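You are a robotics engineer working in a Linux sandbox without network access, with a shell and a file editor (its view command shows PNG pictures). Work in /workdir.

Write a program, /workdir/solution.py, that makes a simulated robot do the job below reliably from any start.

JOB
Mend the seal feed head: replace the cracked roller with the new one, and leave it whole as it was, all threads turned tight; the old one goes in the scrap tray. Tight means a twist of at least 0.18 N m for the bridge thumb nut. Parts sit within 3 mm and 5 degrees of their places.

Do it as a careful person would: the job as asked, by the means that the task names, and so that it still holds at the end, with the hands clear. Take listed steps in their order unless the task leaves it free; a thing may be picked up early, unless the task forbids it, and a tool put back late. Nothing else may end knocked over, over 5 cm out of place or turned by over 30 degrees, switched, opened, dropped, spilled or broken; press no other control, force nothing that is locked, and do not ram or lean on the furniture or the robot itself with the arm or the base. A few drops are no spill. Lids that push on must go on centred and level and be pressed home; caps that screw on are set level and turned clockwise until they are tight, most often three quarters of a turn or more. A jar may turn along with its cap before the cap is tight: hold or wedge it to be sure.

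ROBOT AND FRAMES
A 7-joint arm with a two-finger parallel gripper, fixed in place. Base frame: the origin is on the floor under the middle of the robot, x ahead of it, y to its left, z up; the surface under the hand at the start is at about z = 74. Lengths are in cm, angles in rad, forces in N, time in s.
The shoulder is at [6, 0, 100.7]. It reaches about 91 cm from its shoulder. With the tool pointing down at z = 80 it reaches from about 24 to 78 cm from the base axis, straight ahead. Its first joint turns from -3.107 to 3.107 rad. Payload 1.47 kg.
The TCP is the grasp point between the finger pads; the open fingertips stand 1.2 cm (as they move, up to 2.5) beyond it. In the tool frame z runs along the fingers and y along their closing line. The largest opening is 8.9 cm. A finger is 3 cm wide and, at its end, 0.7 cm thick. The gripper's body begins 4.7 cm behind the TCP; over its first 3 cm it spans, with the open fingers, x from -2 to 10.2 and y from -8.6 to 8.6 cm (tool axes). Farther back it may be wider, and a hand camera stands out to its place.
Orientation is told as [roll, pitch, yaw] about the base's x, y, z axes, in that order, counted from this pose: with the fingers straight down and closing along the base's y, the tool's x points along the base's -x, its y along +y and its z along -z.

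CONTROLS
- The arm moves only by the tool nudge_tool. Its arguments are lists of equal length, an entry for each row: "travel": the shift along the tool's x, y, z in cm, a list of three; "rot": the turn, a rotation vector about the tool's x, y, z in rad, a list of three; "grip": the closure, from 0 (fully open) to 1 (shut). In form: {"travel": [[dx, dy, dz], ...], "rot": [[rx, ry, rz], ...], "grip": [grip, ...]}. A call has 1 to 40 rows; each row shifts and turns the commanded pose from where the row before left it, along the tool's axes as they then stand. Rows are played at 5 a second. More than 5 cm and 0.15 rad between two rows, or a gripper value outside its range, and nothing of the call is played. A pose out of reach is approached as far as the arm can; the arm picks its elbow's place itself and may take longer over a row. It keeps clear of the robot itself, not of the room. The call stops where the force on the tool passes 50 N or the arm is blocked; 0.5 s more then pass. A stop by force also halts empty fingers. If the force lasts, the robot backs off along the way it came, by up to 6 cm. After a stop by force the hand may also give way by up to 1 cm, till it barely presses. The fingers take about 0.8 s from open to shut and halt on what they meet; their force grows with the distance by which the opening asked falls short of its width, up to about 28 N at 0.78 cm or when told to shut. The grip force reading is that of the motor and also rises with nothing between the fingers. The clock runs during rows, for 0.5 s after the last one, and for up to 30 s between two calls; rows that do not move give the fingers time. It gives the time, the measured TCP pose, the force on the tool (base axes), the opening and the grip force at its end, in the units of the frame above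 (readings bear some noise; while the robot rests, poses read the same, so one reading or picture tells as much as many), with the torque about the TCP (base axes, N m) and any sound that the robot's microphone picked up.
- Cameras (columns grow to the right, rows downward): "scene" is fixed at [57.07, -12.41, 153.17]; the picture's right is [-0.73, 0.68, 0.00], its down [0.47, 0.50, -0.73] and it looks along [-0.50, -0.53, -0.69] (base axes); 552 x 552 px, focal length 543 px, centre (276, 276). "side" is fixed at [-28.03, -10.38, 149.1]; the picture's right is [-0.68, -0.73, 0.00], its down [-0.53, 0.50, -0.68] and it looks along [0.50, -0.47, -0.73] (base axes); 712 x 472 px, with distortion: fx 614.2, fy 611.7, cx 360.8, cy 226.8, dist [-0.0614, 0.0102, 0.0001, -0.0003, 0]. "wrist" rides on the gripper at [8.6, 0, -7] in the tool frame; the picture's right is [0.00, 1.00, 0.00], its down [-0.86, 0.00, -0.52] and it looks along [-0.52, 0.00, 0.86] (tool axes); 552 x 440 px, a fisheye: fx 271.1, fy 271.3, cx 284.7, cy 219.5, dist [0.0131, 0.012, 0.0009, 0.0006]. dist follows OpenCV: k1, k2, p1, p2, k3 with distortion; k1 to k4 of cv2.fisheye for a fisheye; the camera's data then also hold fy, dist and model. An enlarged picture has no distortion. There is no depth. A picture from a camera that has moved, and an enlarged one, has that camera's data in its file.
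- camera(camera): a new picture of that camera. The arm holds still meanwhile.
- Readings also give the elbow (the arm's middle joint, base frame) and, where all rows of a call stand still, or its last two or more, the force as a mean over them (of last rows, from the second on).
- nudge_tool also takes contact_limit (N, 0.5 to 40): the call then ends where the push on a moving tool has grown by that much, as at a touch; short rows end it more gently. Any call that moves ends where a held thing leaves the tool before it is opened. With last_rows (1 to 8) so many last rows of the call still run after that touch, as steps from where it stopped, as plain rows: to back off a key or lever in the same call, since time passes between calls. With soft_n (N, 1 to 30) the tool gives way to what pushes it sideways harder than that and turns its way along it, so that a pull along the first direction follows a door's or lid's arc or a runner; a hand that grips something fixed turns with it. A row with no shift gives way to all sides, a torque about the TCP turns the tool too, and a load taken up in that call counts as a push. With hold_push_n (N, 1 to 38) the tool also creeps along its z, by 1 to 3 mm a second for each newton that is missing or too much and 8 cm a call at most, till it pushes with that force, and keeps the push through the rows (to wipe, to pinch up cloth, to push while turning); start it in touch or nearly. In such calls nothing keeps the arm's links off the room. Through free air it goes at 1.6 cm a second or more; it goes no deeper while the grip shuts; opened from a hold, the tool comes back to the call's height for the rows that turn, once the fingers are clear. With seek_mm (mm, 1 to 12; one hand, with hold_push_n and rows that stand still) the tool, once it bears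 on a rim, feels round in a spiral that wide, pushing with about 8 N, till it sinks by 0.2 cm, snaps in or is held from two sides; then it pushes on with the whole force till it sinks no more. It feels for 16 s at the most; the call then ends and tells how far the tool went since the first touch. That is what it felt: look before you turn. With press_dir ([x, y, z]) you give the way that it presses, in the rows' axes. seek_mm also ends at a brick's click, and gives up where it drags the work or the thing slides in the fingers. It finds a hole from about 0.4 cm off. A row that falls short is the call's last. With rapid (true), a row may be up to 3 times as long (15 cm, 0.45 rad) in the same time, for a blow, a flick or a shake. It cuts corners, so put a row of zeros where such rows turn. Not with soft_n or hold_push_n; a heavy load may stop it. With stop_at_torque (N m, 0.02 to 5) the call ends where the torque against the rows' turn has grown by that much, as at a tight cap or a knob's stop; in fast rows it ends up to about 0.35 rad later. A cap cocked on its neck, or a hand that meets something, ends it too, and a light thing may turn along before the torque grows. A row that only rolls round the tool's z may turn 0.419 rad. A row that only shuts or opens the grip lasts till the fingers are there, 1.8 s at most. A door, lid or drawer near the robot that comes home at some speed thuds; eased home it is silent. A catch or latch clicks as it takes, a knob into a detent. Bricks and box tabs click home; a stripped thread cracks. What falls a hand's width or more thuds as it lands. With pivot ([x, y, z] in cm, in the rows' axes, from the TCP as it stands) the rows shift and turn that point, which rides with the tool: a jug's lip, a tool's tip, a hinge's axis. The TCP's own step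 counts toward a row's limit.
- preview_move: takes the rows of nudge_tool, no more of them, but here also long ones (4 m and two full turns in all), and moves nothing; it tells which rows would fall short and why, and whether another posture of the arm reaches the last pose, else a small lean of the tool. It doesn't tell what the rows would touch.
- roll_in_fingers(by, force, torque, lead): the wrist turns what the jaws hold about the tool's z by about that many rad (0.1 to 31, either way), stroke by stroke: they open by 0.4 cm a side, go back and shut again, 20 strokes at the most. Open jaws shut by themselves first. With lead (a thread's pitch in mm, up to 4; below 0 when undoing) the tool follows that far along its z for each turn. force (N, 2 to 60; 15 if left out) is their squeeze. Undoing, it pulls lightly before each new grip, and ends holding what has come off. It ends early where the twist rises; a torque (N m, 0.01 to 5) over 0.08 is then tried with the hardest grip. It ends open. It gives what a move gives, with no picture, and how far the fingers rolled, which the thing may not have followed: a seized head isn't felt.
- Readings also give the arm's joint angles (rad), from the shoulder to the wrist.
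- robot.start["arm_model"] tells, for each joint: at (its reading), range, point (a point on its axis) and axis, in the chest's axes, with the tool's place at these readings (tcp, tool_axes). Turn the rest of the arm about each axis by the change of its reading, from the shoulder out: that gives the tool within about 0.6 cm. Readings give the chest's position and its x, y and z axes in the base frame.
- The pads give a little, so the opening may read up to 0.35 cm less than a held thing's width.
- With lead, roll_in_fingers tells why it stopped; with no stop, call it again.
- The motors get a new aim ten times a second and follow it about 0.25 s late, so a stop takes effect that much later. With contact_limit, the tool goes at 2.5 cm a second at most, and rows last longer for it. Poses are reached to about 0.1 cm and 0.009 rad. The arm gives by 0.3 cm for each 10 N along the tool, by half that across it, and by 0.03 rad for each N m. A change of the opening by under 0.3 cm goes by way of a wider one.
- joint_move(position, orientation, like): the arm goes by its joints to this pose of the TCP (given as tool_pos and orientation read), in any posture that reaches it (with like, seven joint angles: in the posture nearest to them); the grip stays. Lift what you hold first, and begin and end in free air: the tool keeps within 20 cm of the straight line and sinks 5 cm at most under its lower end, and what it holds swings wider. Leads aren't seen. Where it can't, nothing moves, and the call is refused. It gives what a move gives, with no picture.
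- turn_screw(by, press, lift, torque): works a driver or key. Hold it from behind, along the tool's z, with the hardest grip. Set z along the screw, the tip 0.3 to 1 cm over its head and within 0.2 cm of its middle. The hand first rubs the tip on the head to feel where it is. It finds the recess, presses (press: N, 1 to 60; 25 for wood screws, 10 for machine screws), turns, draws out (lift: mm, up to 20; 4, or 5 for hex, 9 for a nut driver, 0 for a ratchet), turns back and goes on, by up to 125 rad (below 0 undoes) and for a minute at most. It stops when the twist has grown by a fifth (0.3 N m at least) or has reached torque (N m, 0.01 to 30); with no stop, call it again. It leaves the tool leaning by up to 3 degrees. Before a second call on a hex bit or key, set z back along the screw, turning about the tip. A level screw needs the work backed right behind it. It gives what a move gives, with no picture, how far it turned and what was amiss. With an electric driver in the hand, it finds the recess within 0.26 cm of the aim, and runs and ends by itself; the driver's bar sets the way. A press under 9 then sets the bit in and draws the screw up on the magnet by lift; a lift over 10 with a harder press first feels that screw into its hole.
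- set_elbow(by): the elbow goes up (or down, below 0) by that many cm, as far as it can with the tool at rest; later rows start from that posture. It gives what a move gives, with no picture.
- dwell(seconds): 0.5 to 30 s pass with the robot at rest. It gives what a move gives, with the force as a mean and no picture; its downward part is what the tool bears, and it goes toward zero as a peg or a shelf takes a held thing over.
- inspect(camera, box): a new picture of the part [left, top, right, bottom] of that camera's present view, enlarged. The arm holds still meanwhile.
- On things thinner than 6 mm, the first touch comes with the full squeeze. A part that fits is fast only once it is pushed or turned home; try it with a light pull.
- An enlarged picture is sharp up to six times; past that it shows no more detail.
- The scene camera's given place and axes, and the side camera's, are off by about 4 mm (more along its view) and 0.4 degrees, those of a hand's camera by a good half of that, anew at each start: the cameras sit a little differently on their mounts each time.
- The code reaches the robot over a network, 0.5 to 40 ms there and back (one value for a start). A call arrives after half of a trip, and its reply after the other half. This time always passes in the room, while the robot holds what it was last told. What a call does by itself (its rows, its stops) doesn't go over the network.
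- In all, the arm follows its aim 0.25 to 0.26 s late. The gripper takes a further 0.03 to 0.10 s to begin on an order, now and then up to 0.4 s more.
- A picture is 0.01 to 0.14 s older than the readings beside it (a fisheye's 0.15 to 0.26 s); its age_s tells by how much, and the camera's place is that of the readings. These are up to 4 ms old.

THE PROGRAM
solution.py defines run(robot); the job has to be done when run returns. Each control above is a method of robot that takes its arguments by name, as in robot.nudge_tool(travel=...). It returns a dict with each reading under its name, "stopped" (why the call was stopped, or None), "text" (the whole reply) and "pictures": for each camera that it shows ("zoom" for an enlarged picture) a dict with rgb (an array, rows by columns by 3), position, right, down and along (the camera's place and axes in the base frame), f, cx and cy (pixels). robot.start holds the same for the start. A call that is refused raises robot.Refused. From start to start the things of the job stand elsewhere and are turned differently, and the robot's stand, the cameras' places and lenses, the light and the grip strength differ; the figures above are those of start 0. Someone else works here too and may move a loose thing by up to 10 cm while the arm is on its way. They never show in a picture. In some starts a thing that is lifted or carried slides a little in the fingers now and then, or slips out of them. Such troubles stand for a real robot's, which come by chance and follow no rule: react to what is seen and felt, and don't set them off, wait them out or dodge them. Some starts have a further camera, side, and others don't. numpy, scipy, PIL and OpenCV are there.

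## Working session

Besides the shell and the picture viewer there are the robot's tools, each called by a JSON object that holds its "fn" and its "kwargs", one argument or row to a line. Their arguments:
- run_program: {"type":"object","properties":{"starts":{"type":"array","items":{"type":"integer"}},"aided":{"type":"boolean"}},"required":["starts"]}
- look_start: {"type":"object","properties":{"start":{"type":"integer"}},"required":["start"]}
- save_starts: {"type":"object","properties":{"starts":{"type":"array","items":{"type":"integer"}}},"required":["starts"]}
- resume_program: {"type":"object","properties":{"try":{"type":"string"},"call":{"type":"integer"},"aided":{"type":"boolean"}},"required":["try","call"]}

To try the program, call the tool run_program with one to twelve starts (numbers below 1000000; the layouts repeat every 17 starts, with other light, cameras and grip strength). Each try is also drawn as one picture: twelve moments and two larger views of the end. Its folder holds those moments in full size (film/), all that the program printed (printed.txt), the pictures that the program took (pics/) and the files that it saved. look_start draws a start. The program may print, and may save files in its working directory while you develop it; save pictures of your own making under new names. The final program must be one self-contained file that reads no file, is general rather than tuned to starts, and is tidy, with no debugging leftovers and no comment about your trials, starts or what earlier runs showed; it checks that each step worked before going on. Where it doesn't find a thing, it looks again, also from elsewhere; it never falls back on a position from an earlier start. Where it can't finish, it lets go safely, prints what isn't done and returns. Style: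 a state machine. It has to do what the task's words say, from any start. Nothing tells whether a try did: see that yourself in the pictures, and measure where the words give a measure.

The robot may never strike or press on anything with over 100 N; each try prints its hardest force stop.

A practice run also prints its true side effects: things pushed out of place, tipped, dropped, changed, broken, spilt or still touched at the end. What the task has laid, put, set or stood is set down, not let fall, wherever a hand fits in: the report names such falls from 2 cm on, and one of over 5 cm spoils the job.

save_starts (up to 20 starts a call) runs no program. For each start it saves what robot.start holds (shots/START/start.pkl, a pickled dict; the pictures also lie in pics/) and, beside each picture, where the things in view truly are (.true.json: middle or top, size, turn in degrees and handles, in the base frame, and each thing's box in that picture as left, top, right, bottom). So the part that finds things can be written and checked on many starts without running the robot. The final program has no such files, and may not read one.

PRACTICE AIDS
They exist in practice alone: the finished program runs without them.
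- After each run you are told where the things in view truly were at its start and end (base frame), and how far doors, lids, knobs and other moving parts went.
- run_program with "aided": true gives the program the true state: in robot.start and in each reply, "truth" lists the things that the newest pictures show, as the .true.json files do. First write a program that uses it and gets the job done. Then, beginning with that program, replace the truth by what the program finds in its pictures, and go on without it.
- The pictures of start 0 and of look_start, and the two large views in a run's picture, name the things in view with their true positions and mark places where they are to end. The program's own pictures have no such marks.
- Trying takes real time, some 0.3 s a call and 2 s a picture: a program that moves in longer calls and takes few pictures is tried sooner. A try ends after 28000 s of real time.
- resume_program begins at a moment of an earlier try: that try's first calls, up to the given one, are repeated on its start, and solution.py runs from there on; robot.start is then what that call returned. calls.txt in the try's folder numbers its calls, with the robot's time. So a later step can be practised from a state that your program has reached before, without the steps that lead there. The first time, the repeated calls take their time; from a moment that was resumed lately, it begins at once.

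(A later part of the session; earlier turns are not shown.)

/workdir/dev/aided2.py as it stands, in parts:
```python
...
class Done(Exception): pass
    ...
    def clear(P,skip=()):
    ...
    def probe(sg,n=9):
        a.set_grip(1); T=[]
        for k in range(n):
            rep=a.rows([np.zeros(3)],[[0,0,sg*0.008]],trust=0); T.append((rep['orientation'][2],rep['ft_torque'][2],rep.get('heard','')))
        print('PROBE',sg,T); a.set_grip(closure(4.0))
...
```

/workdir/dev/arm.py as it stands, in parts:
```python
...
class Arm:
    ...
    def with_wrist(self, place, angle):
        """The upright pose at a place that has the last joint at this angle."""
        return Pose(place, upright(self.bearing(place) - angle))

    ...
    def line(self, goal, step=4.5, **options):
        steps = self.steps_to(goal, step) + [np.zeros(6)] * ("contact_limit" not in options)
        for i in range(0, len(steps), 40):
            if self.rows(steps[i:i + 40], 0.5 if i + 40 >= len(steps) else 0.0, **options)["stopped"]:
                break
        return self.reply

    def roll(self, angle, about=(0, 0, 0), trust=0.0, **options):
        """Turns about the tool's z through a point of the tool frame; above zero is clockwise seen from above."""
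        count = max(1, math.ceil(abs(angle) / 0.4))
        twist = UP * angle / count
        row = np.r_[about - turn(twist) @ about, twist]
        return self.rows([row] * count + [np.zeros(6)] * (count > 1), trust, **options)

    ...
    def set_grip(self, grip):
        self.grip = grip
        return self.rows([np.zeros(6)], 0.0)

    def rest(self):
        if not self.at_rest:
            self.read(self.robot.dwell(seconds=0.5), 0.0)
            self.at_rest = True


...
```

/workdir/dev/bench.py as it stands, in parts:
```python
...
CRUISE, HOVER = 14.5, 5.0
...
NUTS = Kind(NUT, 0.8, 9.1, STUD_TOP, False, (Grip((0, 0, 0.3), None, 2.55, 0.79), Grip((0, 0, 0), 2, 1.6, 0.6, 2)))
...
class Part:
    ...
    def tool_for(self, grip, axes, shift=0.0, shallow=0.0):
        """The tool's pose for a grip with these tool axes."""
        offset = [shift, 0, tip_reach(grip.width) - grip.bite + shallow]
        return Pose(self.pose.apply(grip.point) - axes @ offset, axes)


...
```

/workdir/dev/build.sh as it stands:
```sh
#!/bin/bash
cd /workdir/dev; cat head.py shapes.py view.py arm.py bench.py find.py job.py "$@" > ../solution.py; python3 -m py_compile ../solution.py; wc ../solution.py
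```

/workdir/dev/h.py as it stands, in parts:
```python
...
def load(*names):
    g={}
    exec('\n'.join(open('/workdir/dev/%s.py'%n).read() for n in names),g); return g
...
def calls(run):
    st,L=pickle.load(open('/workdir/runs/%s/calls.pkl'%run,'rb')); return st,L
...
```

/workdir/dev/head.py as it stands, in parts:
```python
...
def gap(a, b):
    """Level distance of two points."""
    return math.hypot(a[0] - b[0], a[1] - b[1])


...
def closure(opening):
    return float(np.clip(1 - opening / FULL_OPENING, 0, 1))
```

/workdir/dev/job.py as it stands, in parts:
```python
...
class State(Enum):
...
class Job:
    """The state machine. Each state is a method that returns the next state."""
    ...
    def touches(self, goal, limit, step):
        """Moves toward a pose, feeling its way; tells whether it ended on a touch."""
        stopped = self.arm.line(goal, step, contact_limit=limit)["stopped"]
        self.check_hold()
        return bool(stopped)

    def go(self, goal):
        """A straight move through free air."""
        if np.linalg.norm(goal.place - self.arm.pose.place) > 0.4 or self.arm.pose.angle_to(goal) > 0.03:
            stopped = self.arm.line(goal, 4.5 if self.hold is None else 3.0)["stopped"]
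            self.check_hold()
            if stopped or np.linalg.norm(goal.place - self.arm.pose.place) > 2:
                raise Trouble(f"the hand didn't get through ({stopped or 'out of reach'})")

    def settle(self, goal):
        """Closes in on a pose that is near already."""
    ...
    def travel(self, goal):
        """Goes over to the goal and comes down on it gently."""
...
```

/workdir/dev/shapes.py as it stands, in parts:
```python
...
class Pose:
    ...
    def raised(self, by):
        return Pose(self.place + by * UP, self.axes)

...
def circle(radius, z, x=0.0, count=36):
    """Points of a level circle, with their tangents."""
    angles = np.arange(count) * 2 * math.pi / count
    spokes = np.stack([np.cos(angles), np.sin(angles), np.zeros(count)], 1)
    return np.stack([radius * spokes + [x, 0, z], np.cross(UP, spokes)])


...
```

View /workdir/runs/020_start1006/film.png

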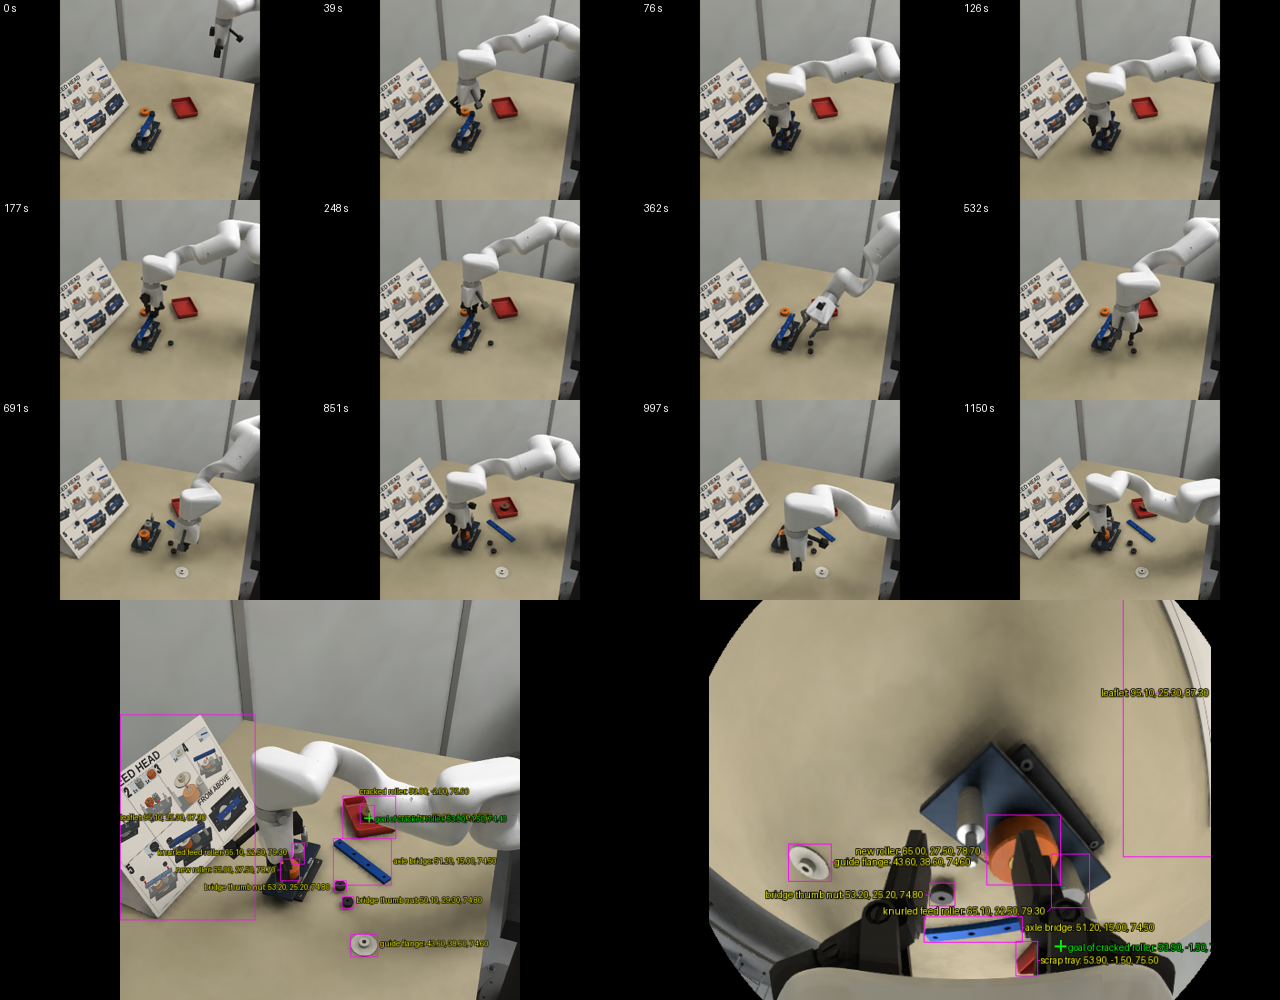

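```bash
cd /workdir; head -5 runs/020_start1006/calls.txt; sed -n '150,156p;400,402p;626,632p' runs/020_start1006/calls.txt; echo; sed -n '150,156p;400,402p;626,632p' runs/019_start1006/calls.txt; cat dev/t_torque.py
```

```text
1 1.4 s nudge_tool
2 6.6 s joint_move
3 8.3 s nudge_tool
4 9.3 s dwell
5 9.3 s camera
150 242.6 s nudge_tool
151 243.5 s nudge_tool
152 244.7 s nudge_tool
153 247.6 s nudge_tool
154 249.1 s nudge_tool
155 250.1 s nudge_tool
156 253.0 s nudge_tool
400 687.4 s inspect
401 688.9 s nudge_tool
402 690.6 s nudge_tool
626 1001.4 s camera
627 1001.6 s camera
628 1002.2 s inspect
629 1003.5 s nudge_tool
630 1008.5 s nudge_tool
631 1010.0 s nudge_tool
632 1012.0 s nudge_tool

150 241.1 s nudge_tool
151 242.0 s nudge_tool
152 243.2 s nudge_tool
153 246.1 s nudge_tool
154 247.5 s nudge_tool
155 248.5 s nudge_tool
156 251.4 s nudge_tool
400 685.4 s inspect
401 686.9 s nudge_tool
402 688.6 s nudge_tool
626 1025.7 s camera
627 1025.8 s camera
628 1026.5 s inspect
def run(robot):
    a=Arm(robot)
    def yaw():
        r=robot.camera(camera='wrist'); n=min([t for t in r['truth'] if 'nut' in t['name']],key=lambda t:np.linalg.norm(np.array(t['centre'])-a.pos)); return n['yaw']
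    y0=yaw()
    a.set_grip(1); h0=a.reply['orientation'][2]; out=[]
    for k in range(14):
        T=[]
        for j in range(3):
            r=a.rows([np.zeros(3)],[[0,0,0.06]],trust=0); T.append('%.2f'%r['ft_torque'][2]+str(r.get('heard','')))
        out.append('%.2f/%.2f:%s'%(wrap(r['orientation'][2]-h0),wrap(math.radians(yaw()-y0)),','.join(T)))
    print(' '.join(out)); a.set_grip(closure(4.0))
```

```bash
cd /workdir/dev; cat > probe.py <<'E'


# ---- practice only: how hard are the nuts to turn once the job is done?
def run(robot):
    job = Job(robot); job.run(); arm = job.arm
    for nut in job.bench.nuts:
        tool = nut.tool_for(NUTS.grips[0], arm.with_wrist(nut.pose.place, 0).axes)
        arm.grip = closure(4.2)
        job.travel(tool.raised(HOVER)); job.settle(tool.raised(3)); job.touches(tool, 5, 0.5); job.settle(tool)
        arm.set_grip(1.0)
        for sense in (1, -1):
            out = []
            for _ in range(22):
                arm.roll(0.025 * sense); arm.rest()
                r = robot.camera(camera="wrist")
                t = min((t for t in r["truth"] if "nut" in t["name"] and "centre" in t), key=lambda t: gap(t["centre"], nut.pose.place))
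                out.append("%.2f/%d" % (arm.reply["ft_torque"][2], t["yaw"]))
                if arm.reply["ft_torque"][2] > 0.36 and sense > 0: break
            print(nut.name, sense, *out)
        arm.set_grip(closure(4.2)); job.go(arm.aim.raised(HOVER))
E
./build.sh probe.py
```

```text
 1738  9159 81416 ../solution.py
```

{"fn": "run_program", "kwargs": {
  "starts": [1006,1000],
  "aided": true
}}

```text
start 1006: the program ran to its end; ended at 962 s after 794 calls; force stops 0; side effects: none; picture: runs/021_start1006/film.png
truly, at the start (base frame, cm): new roller middle [72.4, 8.7, 75.2], turned -90.0 degrees; knurled feed roller middle [65.0, 22.5, 79.3], turned -90.0 degrees; guide flange middle [65.0, 27.5, 80.5], turned -90.0 degrees; axle bridge middle [65.0, 25.0, 81.8], turned -90.0 degrees; bridge thumb nut middle [65.0, 32.8, 83.1], turned -90.0 degrees; bridge thumb nut middle [65.0, 17.2, 83.1], turned -90.0 degrees; cracked roller middle [65.0, 27.5, 78.7], turned -90.0 degrees; scrap top [53.9, -1.5, 74.4], turned -56.0 degrees; scrap tray middle [53.9, -1.5, 75.5], turned -56.0 degrees
truly, at the end (base frame, cm): new roller middle [65.0, 27.6, 78.7], turned -91.0 degrees; knurled feed roller middle [65.0, 22.5, 79.3], turned -90.0 degrees; guide flange middle [65.0, 27.6, 80.5], turned -90.0 degrees; axle bridge middle [65.0, 25.0, 81.8], turned -90.0 degrees; bridge thumb nut middle [65.0, 32.8, 83.1], turned -10.0 degrees; bridge thumb nut middle [65.0, 17.2, 83.1], turned -23.0 degrees; cracked roller middle [53.8, -2.0, 75.6], turned -120.0 degrees; scrap top [53.9, -1.5, 74.4], turned -56.0 degrees; scrap tray middle [53.9, -1.5, 75.5], turned -56.0 degrees; leaflet middle [95.1, 25.3, 87.3], turned -96.0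 degrees
The first nut is tight at 0.33 N m.
The second nut is tight at 0.31 N m.
The feed head is mended.
first nut 1 0.04/-19 0.14/-19 0.11/-19 0.07/-19 0.14/-19 0.16/-19 0.17/-19 0.15/-20 0.08/-20 0.11/-21 0.25/-22 0.24/-23 0.25/-24 0.16/-25 0.17/-26 0.12/-27 0.30/-27 0.27/-29 0.21/-29 0.20/-30 0.26/-31 0.23/-31
first nut -1 0.08/-31 0.05/-31 -0.06/-31 -0.15/-31 -0.07/-30 0.00/-30 -0.14/-29 -0.20/-28 -0.19/-27 -0.21/-26 -0.13/-25 -0.21/-24 -0.29/-22 -0.16/-21 -0.08/-20 -0.04/-18 -0.23/-17 -0.02/-16 0.00/-14 -0.01/-13 0.05/-11 -0.12/-10
second nut 1 -0.07/-25 0.05/-25 0.03/-25 0.13/-26 0.14/-27 0.14/-28 0.07/-29 0.19/-30 0.16/-31 0.10/-32 0.21/-33 0.16/-34 0.16/-35 0.25/-36 0.21/-37 0.13/-39 0.36/-39 0.24/-41 0.27/-41 0.21/-42 0.08/-42 0.24/-42
second nut -1 -0.05/-42 0.07/-42 0.04/-42 -0.11/-42 0.04/-42 -0.21/-42 -0.07/-41 -0.20/-41 -0.12/-40 -0.30/-39 -0.30/-38 -0.22/-37 -0.19/-35 -0.11/-34 -0.09/-33 -0.07/-31 -0.09/-30 -0.05/-29 -0.14/-27 -0.10/-26 -0.08/-25 -0.06/-23

start 1000: the program ran to its end; ended at 994 s after 842 calls; force stops 0; side effects: none; picture: runs/021_start1000/film.png
truly, at the start (base frame, cm): new roller middle [73.3, -8.1, 75.2], turned 113.0 degrees; knurled feed roller middle [65.0, 17.5, 79.3], turned -90.0 degrees; guide flange middle [65.0, 22.5, 80.5], turned -90.0 degrees; axle bridge middle [65.0, 20.0, 81.8], turned -90.0 degrees; bridge thumb nut middle [65.0, 27.8, 83.1], turned -90.0 degrees; bridge thumb nut middle [65.0, 12.2, 83.1], turned -90.0 degrees; cracked roller middle [65.0, 22.5, 78.7], turned -90.0 degrees; scrap top [56.9, 0.9, 74.4], turned -73.0 degrees; scrap tray middle [56.9, 0.9, 75.5], turned -73.0 degrees
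truly, at the end (base frame, cm): new roller middle [65.0, 22.5, 78.7], turned 113.0 degrees; knurled feed roller middle [65.0, 17.5, 79.3], turned -90.0 degrees; guide flange middle [65.0, 22.5, 80.5], turned -90.0 degrees; axle bridge middle [64.9, 20.0, 81.8], turned -90.0 degrees; bridge thumb nut middle [65.0, 27.8, 83.1], turned -121.0 degrees; bridge thumb nut middle [65.0, 12.2, 83.1], turned 3.0 degrees; cracked roller middle [57.2, 0.6, 75.6], turned -120.0 degrees; scrap top [56.9, 0.9, 74.4], turned -73.0 degrees; scrap tray middle [56.9, 0.9, 75.5], turned -73.0 degrees; leaflet middle [91.2, 29.6, 87.3], turned -96.0 degrees
The first nut is tight at 0.32 N m.
The second nut is tight at 0.31 N m.
The feed head is mended.
first nut 1 0.03/-125 0.09/-125 0.13/-126 0.05/-126 0.24/-126 0.07/-127 0.18/-128 0.15/-129 0.26/-130 0.13/-131 0.28/-132 0.20/-133 0.25/-134 0.22/-135 0.23/-136 0.24/-137 0.19/-137 0.25/-137 0.23/-138 0.23/-138 0.21/-138 0.13/-139
first nut -1 0.04/-139 -0.03/-139 -0.06/-138 -0.13/-138 0.09/-138 0.05/-138 0.03/-138 0.04/-138 -0.17/-137 -0.22/-137 -0.08/-136 -0.10/-135 -0.06/-134 -0.13/-132 -0.14/-131 -0.07/-130 -0.19/-128 -0.09/-127 -0.12/-126 -0.13/-124 -0.04/-123 0.00/-121
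second nut 1 0.12/-18 0.16/-20 0.14/-21 0.22/-22 0.16/-22 0.24/-23 0.24/-23 0.16/-24 0.20/-24 0.21/-24 0.21/-25 0.26/-25 0.14/-25 0.11/-25 0.10/-25 0.14/-26 0.00/-26 0.10/-26 0.04/-26 -0.04/-26 -0.05/-26 0.06/-26
second nut -1 -0.28/-25 -0.24/-24 -0.19/-23 -0.13/-22 -0.11/-20 -0.23/-19 -0.08/-18 -0.03/-17 -0.09/-15 -0.12/-14 -0.12/-13 -0.01/-11 -0.10/-10 -0.13/-8 -0.08/-7 -0.07/-5 -0.11/-4 -0.02/-2 -0.03/-1 -0.04/1 -0.04/2 -0.05/3
```

```bash
cd /workdir/dev; python3 -c "
from h import *
for run in ('018_start8','018_start3'):
  st,L=calls(run)
  idx=[i for i,(n,k,r) in enumerate(L) if n=='nudge_tool' and len(k['rot'])==1 and abs(k['rot'][0][2]-0.065)<1e-6]
  groups=np.split(idx,np.where(np.diff(idx)>1)[0]+1)
  for g in groups:
    print(run)
    for i in range(g[0]-7,g[-1]+3):
      n,k,r=L[i]
      t=min((t for t in r['truth'] if 'nut' in t['name'] and 'centre' in t),key=lambda t:np.linalg.norm(np.array(t['centre'])-r['tool_pos']))
      print(' ',i,len(k.get('rot',[])),k.get('grip',[0])[0].__round__(2),k.get('stop_at_torque',''),'yaw %.1f'%math.degrees(r['orientation'][2]),'nut',t['yaw'],t['centre'][2],'T',r['ft_torque'],'F',r['force'],'o',r['opening'],r['grip_force'],(r['stopped'] or '')[:20])
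" | head -70
```

```text
018_start8
  402 2 0.54  yaw -67.3 nut -17.0 83.1 T [-0.02, -0.01, -0.03] F [0.5, -0.1, 0.2] o 4.03 0.0 
  403 1 0.76  yaw -67.3 nut -17.0 83.1 T [-0.03, -0.06, 0.03] F [-0.1, 0.1, -0.3] o 2.61 13.4 
  404 12 0.76 0.12 yaw 131.0 nut -165.0 83.1 T [0.02, 0.03, 0.1] F [-0.9, 1.2, 0.5] o 2.56 12.8 stopped in row 9: th
  405 1 0.54  yaw 130.9 nut -165.0 83.1 T [-0.01, -0.02, 0.0] F [0.7, 0.0, 0.0] o 4.08 0.1 
  406 7 0.54  yaw -101.8 nut -165.0 83.1 T [0.01, -0.01, 0.0] F [-0.1, -0.2, -0.9] o 4.08 0.1 
  407 2 0.54  yaw -101.9 nut -165.0 83.1 T [0.0, 0.02, 0.04] F [-0.1, -0.6, -0.1] o 4.08 0.0 
  408 1 1.0  yaw -101.4 nut -165.0 83.1 T [-0.02, 0.05, 0.0] F [-3.4, 0.0, 1.5] o 2.56 28.5 
  409 1 1.0  yaw -105.2 nut -169.0 83.1 T [0.04, 0.02, 0.07] F [-2.8, -1.1, 0.8] o 2.56 28.2 
  410 1 1.0  yaw -108.9 nut -173.0 83.1 T [-0.06, -0.11, 0.1] F [-3.9, -0.7, 0.7] o 2.56 28.5 
  411 1 1.0  yaw -112.4 nut -176.0 83.1 T [0.06, 0.0, 0.1] F [-2.6, -0.9, 0.6] o 2.56 28.0 
  412 1 1.0  yaw -116.5 nut 180.0 83.1 T [0.08, 0.0, 0.19] F [-1.9, -1.2, 0.1] o 2.56 27.7 
  413 1 1.0  yaw -119.9 nut 176.0 83.1 T [-0.03, -0.08, 0.24] F [-4.1, -1.0, -0.2] o 2.56 28.1 
  414 1 1.0  yaw -123.6 nut 173.0 83.1 T [0.02, 0.01, 0.22] F [-3.1, -1.4, 0.6] o 2.56 28.1 
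  415 1 1.0  yaw -127.0 nut 169.0 83.1 T [0.02, -0.01, 0.21] F [-2.9, -2.0, 0.5] o 2.56 28.4 
  416 1 1.0  yaw -130.9 nut 166.0 83.1 T [-0.04, -0.04, 0.25] F [-2.9, -1.4, -0.3] o 2.56 27.9 
  417 1 1.0  yaw -134.3 nut 164.0 83.1 T [-0.2, -0.04, 0.31] F [-3.2, -1.0, 0.1] o 2.56 27.7 
  418 1 1.0  yaw -138.4 nut 163.0 83.1 T [0.13, 0.11, 0.12] F [2.2, -0.7, -3.1] o 2.56 27.1 
  419 1 1.0  yaw -141.9 nut 162.0 83.1 T [0.03, 0.03, 0.4] F [0.9, -0.6, -2.8] o 2.6 28.0 
  420 1 1.0  yaw -145.7 nut 162.0 83.1 T [-0.11, -0.07, 0.3] F [-0.4, 0.2, -3.1] o 2.6 28.0 
  421 1 0.54  yaw -146.3 nut 162.0 83.1 T [-0.03, -0.02, -0.03] F [0.3, 0.2, 0.9] o 4.06 0.0 
  422 3 0.54  yaw -146.3 nut 162.0 83.1 T [0.02, -0.01, 0.0] F [-0.5, -0.1, -0.2] o 4.06 0.0 
018_start8
  491 1 0.76  yaw -52.4 nut -16.0 83.1 T [0.03, -0.05, -0.01] F [-1.7, 0.5, 0.2] o 2.5 10.7 
  492 12 0.76 0.12 yaw 143.1 nut 176.0 83.1 T [-0.11, 0.0, -0.1] F [1.7, 0.0, -0.5] o 2.55 12.0 stopped in row 9: th
  493 1 0.54  yaw 143.6 nut 176.0 83.1 T [0.0, 0.01, 0.01] F [0.3, -0.3, -0.3] o 4.02 0.1 
  494 7 0.54  yaw -85.8 nut 176.0 83.1 T [0.03, -0.01, 0.02] F [0.7, -0.2, 0.1] o 4.02 0.1 
  495 2 0.54  yaw -85.9 nut 176.0 83.1 T [0.03, -0.03, 0.0] F [0.8, -0.4, 0.2] o 4.02 0.0 
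  496 2 0.54  yaw -85.9 nut 176.0 83.1 T [-0.03, 0.0, -0.03] F [0.8, -0.5, 0.3] o 4.02 0.2 
  497 1 1.0  yaw -85.8 nut 176.0 83.1 T [-0.01, -0.02, 0.05] F [0.8, -1.8, 0.8] o 2.56 27.7 
  498 1 1.0  yaw -89.0 nut 172.0 83.1 T [0.05, 0.17, 0.16] F [0.1, -2.6, 0.2] o 2.56 27.6 
  499 1 1.0  yaw -92.6 nut 169.0 83.1 T [-0.03, -0.05, 0.25] F [1.3, -1.2, 0.1] o 2.56 28.1 
  500 1 1.0  yaw -96.5 nut 165.0 83.1 T [0.05, 0.2, 0.29] F [0.2, -0.7, -0.2] o 2.56 27.7 
  501 1 1.0  yaw -100.0 nut 162.0 83.1 T [0.13, 0.23, 0.27] F [-0.4, -1.2, 0.5] o 2.56 28.0 
  502 1 1.0  yaw -103.6 nut 160.0 83.1 T [-0.06, -0.05, 0.39] F [0.2, 0.1, 0.5] o 2.56 28.0 
  503 1 0.54  yaw -104.3 nut 160.0 83.1 T [-0.02, -0.01, 0.0] F [-0.2, 0.5, 0.6] o 4.07 0.1 
  504 3 0.54  yaw -104.2 nut 160.0 83.1 T [-0.01, 0.0, 0.02] F [-1.0, -0.1, 0.0] o 4.07 0.2 
018_start3
  479 2 0.54  yaw -31.7 nut 162.0 83.1 T [0.0, -0.01, 0.0] F [-0.8, -0.1, -0.3] o 3.99 0.1 
  480 1 0.76  yaw -31.7 nut 162.0 83.1 T [-0.03, 0.02, 0.02] F [2.0, -0.1, -0.1] o 2.6 13.2 
  481 12 0.76 0.12 yaw 163.6 nut -3.0 83.1 T [-0.06, 0.12, -0.06] F [-2.1, -0.9, 0.1] o 2.58 13.4 stopped in row 9: th
  482 1 0.54  yaw 163.9 nut -3.0 83.1 T [0.01, 0.01, -0.03] F [0.1, 0.4, 0.1] o 4.0 0.0 
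  483 7 0.54  yaw -65.4 nut -3.0 83.1 T [-0.01, -0.01, 0.01] F [-0.3, -0.2, 0.3] o 4.0 0.0 
  484 2 0.54  yaw -65.5 nut -3.0 83.1 T [-0.01, -0.02, 0.01] F [0.4, -0.6, 1.0] o 4.0 0.0 
  485 1 1.0  yaw -65.5 nut -3.0 83.1 T [0.05, 0.0, 0.02] F [-1.1, -0.6, -0.5] o 2.56 27.4 
  486 1 1.0  yaw -69.0 nut -5.0 83.1 T [-0.02, 0.07, 0.14] F [-1.8, -2.3, 1.5] o 2.56 28.0 
  487 1 1.0  yaw -73.0 nut -6.0 83.1 T [0.04, 0.03, 0.07] F [-3.3, -1.6, 0.4] o 2.52 27.7 
  488 1 1.0  yaw -76.6 nut -7.0 83.1 T [-0.06, 0.11, 0.14] F [1.9, -0.6, 0.1] o 2.48 27.2 
  489 1 1.0  yaw -80.2 nut -10.0 83.1 T [0.02, -0.05, 0.24] F [0.4, -0.2, -0.7] o 2.48 27.9 
  490 1 1.0  yaw -83.7 nut -13.0 83.1 T [0.01, -0.08, 0.23] F [-1.5, -0.4, 1.0] o 2.48 28.1 
  491 1 1.0  yaw -87.2 nut -16.0 83.1 T [0.03, -0.03, 0.34] F [-2.3, -2.9, -0.1] o 2.48 28.0 
  492 1 1.0  yaw -91.1 nut -19.0 83.1 T [0.02, -0.02, 0.39] F [-3.2, -1.6, 0.2] o 2.48 27.8 
  493 1 0.54  yaw -91.7 nut -19.0 83.1 T [0.06, 0.0, 0.01] F [-0.1, 0.4, -0.1] o 4.1 0.0 
  494 3 0.54  yaw -91.6 nut -19.0 83.1 T [0.0, 0.01, 0.0] F [0.0, -0.9, 0.0] o 4.1 0.0 
018_start3
  575 1 0.54  yaw 156.3 nut -107.0 83.1 T [0.03, -0.02, 0.01] F [0.6, 0.9, 0.6] o 4.09 0.1 
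  576 7 0.54  yaw -79.7 nut -107.0 83.1 T [-0.01, -0.02, 0.02] F [0.0, 0.4, 0.4] o 4.09 0.1 
  577 2 0.54  yaw -79.9 nut -107.0 83.1 T [0.01, 0.0, -0.03] F [-1.0, 0.1, 0.2] o 4.09 0.1 
  578 2 0.54  yaw -79.9 nut -107.0 83.1 T [0.02, -0.03, 0.01] F [0.0, -0.9, 0.6] o 4.09 0.1 
  579 2 0.54  yaw -79.9 nut -107.0 83.1 T [-0.02, 0.0, -0.01] F [0.1, 0.3, -0.5] o 4.09 0.1 
  580 2 0.54  yaw -79.9 nut -107.0 83.1 T [-0.05, -0.02, -0.02] F [0.5, -0.5, 0.8] o 4.09 0.1 
  581 1 1.0  yaw -79.9 nut -107.0 83.1 T [-0.03, -0.05, -0.01] F [1.0, 0.1, 0.3] o 2.56 28.1 
  582 1 1.0  yaw -83.5 nut -111.0 83.1 T [-0.02, 0.0, 0.08] F [-1.3, -1.1, 1.0] o 2.56 28.1 
  583 1 1.0  yaw -87.2 nut -115.0 83.1 T [0.02, 0.07, 0.15] F [1.4, -0.2, 0.1] o 2.56 27.9 
  584 1 1.0  yaw -91.0 nut -118.0 83.1 T [0.1, 0.05, 0.09] F [1.7, -0.8, 0.1] o 2.56 27.7 
  585 1 1.0  yaw -94.4 nut -122.0 83.1 T [0.07, 0.02, 0.19] F [3.2, -0.2, -0.1] o 2.56 28.0 
  586 1 1.0  yaw -98.3 nut -126.0 83.1 T [0.05, -0.1, 0.28] F [1.6, -0.8, -1.0] o 2.56 28.0 
  587 1 1.0  yaw -101.8 nut -129.0 83.1 T [0.07, 0.13, 0.22] F [-1.6, -0.5, -0.3] o 2.56 27.8 
  588 1 1.0  yaw -105.4 nut -133.0 83.1 T [-0.07, 0.02, 0.3] F [1.9, -2.2, -0.2] o 2.56 27.6 
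  589 1 1.0  yaw -109.2 nut -136.0 83.1 T [0.0, 0.09, 0.27] F [1.7, -2.6, -0.1] o 2.56 27.7 
```

```bash
cd /workdir/dev; cat > probe.py <<'E'


# ---- practice only: twist against angle, from the state as delivered
import pickle
def run(robot):
    job = Job(robot); job.goals.clear(); job.check = lambda: State.DONE; job.run(); arm = job.arm
    out = {}
    plans = [[("slow", 0.025, 30), ("fast", 0.065, 25), ("fast", -0.065, 18), ("fast", 0.065, 25)],
             [("slow", -0.025, 36), ("fast", 0.065, 22), ("slow", -0.025, 40), ("slow", 0.025, 50)]]
    for nut, plan in zip(job.bench.nuts, plans):
        for n, (mode, step, count) in enumerate(plan):
            tool = nut.tool_for(NUTS.grips[0], arm.with_wrist(nut.pose.place, -0.8 * np.sign(step)).axes)
            arm.grip = closure(4.2)
            job.travel(tool.raised(HOVER)); job.settle(tool.raised(3)); job.touches(tool, 5, 0.5); job.settle(tool)
            robot.camera(camera="wrist")
            arm.set_grip(1.0)
            rows = out[nut.name, n, mode, step] = []
            for _ in range(count):
                arm.roll(step)
                first = arm.reply["ft_torque"][2]
                if "heard" in arm.reply["text"] or "crack" in arm.reply["text"].replace("cracked", ""): print(arm.reply["text"][-200:])
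                if mode == "slow": arm.rest()
                t = min((t for t in arm.reply["truth"] if "nut" in t["name"] and "centre" in t), key=lambda t: gap(t["centre"], nut.pose.place))
                rows.append((math.degrees(arm.reply["orientation"][2]), t["yaw"], first, arm.reply["ft_torque"][2]))
            arm.set_grip(closure(4.2)); job.go(arm.aim.raised(HOVER))
    pickle.dump(out, open("probe.pkl", "wb"))
E
./build.sh probe.py
```

```text
 1744  9206 81991 ../solution.py
```

{"fn": "run_program", "kwargs": {
  "starts": [3,15],
  "aided": true
}}

```text
start 3: the program ran to its end; ended at 484 s after 521 calls; force stops 0; side effects: none; picture: runs/022_start3/film.png
truly, at the start (base frame, cm): new roller middle [72.4, 8.7, 75.2], turned -90.0 degrees; knurled feed roller middle [65.0, 22.5, 79.3], turned -90.0 degrees; guide flange middle [65.0, 27.5, 80.5], turned -90.0 degrees; axle bridge middle [65.0, 25.0, 81.8], turned -90.0 degrees; bridge thumb nut middle [65.0, 32.8, 83.1], turned -90.0 degrees; bridge thumb nut middle [65.0, 17.2, 83.1], turned -90.0 degrees; cracked roller middle [65.0, 27.5, 78.7], turned -90.0 degrees; scrap top [53.9, -1.5, 74.4], turned -56.0 degrees; scrap tray middle [53.9, -1.5, 75.5], turned -56.0 degrees
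truly, at the end (base frame, cm): new roller middle [72.4, 8.7, 75.2], turned -90.0 degrees; knurled feed roller middle [65.0, 22.5, 79.3], turned -90.0 degrees; guide flange middle [65.0, 27.5, 80.5], turned -90.0 degrees; axle bridge middle [65.0, 25.0, 81.8], turned -90.0 degrees; bridge thumb nut middle [65.0, 32.8, 83.1], turned -121.0 degrees; bridge thumb nut middle [65.0, 17.2, 83.1], turned -126.0 degrees; cracked roller middle [65.0, 27.5, 78.7], turned -90.0 degrees; scrap top [53.9, -1.5, 74.4], turned -56.0 degrees; scrap tray middle [53.9, -1.5, 75.5], turned -56.0 degrees; leaflet middle [95.1, 25.3, 87.3], turned -96.0 degrees

start 15: the program ran to its end; ended at 491 s after 507 calls; force stops 0; side effects: none; picture: runs/022_start15/film.png
truly, at the start (base frame, cm): new roller middle [56.8, 10.9, 75.2], turned -5.0 degrees; knurled feed roller middle [65.0, -2.5, 79.3], turned -90.0 degrees; guide flange middle [65.0, 2.5, 80.5], turned -90.0 degrees; axle bridge middle [65.0, 0.0, 81.8], turned -90.0 degrees; bridge thumb nut middle [65.0, 7.8, 83.1], turned -90.0 degrees; bridge thumb nut middle [65.0, -7.8, 83.1], turned -90.0 degrees; cracked roller middle [65.0, 2.5, 78.7], turned -90.0 degrees; scrap top [47.1, -21.4, 74.4], turned -81.0 degrees; scrap tray middle [47.1, -21.4, 75.5], turned -81.0 degrees
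truly, at the end (base frame, cm): new roller middle [56.8, 10.9, 75.2], turned -5.0 degrees; knurled feed roller middle [65.0, -2.5, 79.3], turned -90.0 degrees; guide flange middle [65.0, 2.5, 80.5], turned -90.0 degrees; axle bridge middle [65.0, 0.0, 81.8], turned -90.0 degrees; bridge thumb nut middle [65.0, 7.8, 83.1], turned -125.0 degrees; bridge thumb nut middle [65.0, -7.8, 83.1], turned -125.0 degrees; cracked roller middle [65.0, 2.5, 78.7], turned -90.0 degrees; scrap top [47.1, -21.4, 74.4], turned -81.0 degrees; leaflet middle [90.9, -5.5, 87.3], turned -101.0 degrees; scrap tray middle [47.1, -21.4, 75.5], turned -81.0 degrees
```

```bash
cd /workdir/dev; cat > t_curve.py <<'E'
import pickle,sys,numpy as np,cv2
runs=sys.argv[1:]
W,H=640,380
img=np.full((2*H,len(runs)*W,3),255,np.uint8)
cols=[(255,0,0),(0,150,0),(0,0,255),(200,0,200)]
for c,run in enumerate(runs):
    out=pickle.load(open('../runs/%s/probe.pkl'%run,'rb'))
    for r,nut in enumerate(('first nut','second nut')):
        P=lambda a,t:(int(c*W+40+(-a-40)*6),int(r*H+H/2-t*350))
        for t in (-.4,-.3,-.18,0,.18,.3,.4): cv2.line(img,P(-40,t),P(-138,t),(200,200,200)); cv2.putText(img,str(t),(c*W,P(0,t)[1]+4),0,0.4,(0,0,0))
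        for a in range(-40,-140,-10): cv2.line(img,P(a,-.5),P(a,.5),(225,225,225)); cv2.putText(img,str(a),P(a+2,-.5),0,0.4,(0,0,0))
        for k,rows in out.items():
            if k[0]!=nut: continue
            cv2.putText(img,'%s %s'%k[2:],(c*W+50,r*H+20+15*k[1]),0,0.45,cols[k[1]])
            for h,a,t0,t1 in rows:
                cv2.circle(img,P(a,t0),2,cols[k[1]],-1)
                if k[2]=='slow': cv2.circle(img,P(a,t1),3,cols[k[1]],1)
cv2.imwrite('/tmp/a.png',img)
E
python3 t_curve.py 022_start3 022_start15
```

```text
(no output)
```

View /tmp/a.png

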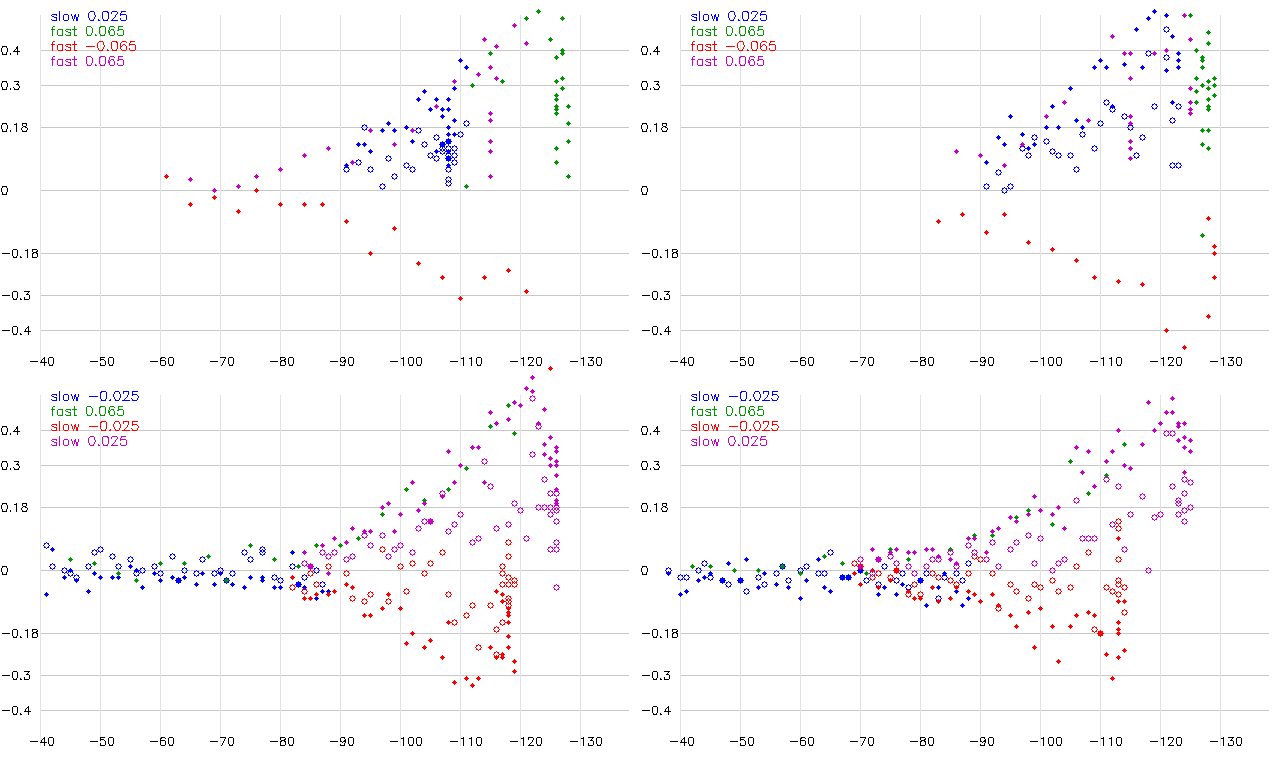

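```bash
cd /workdir/dev; ./build.sh; tail -5 ../solution.py; grep -nE "open\(|pickle|truth|practice" ../solution.py; awk 'length>120' ../solution.py; md5sum ../solution.py
```

```text
 1718  9059 80414 ../solution.py
        return State.DONE


def run(robot):
    Job(robot).run()
b0fbe19e80bd8537e5cc281dd3d886c2  ../solution.py
```

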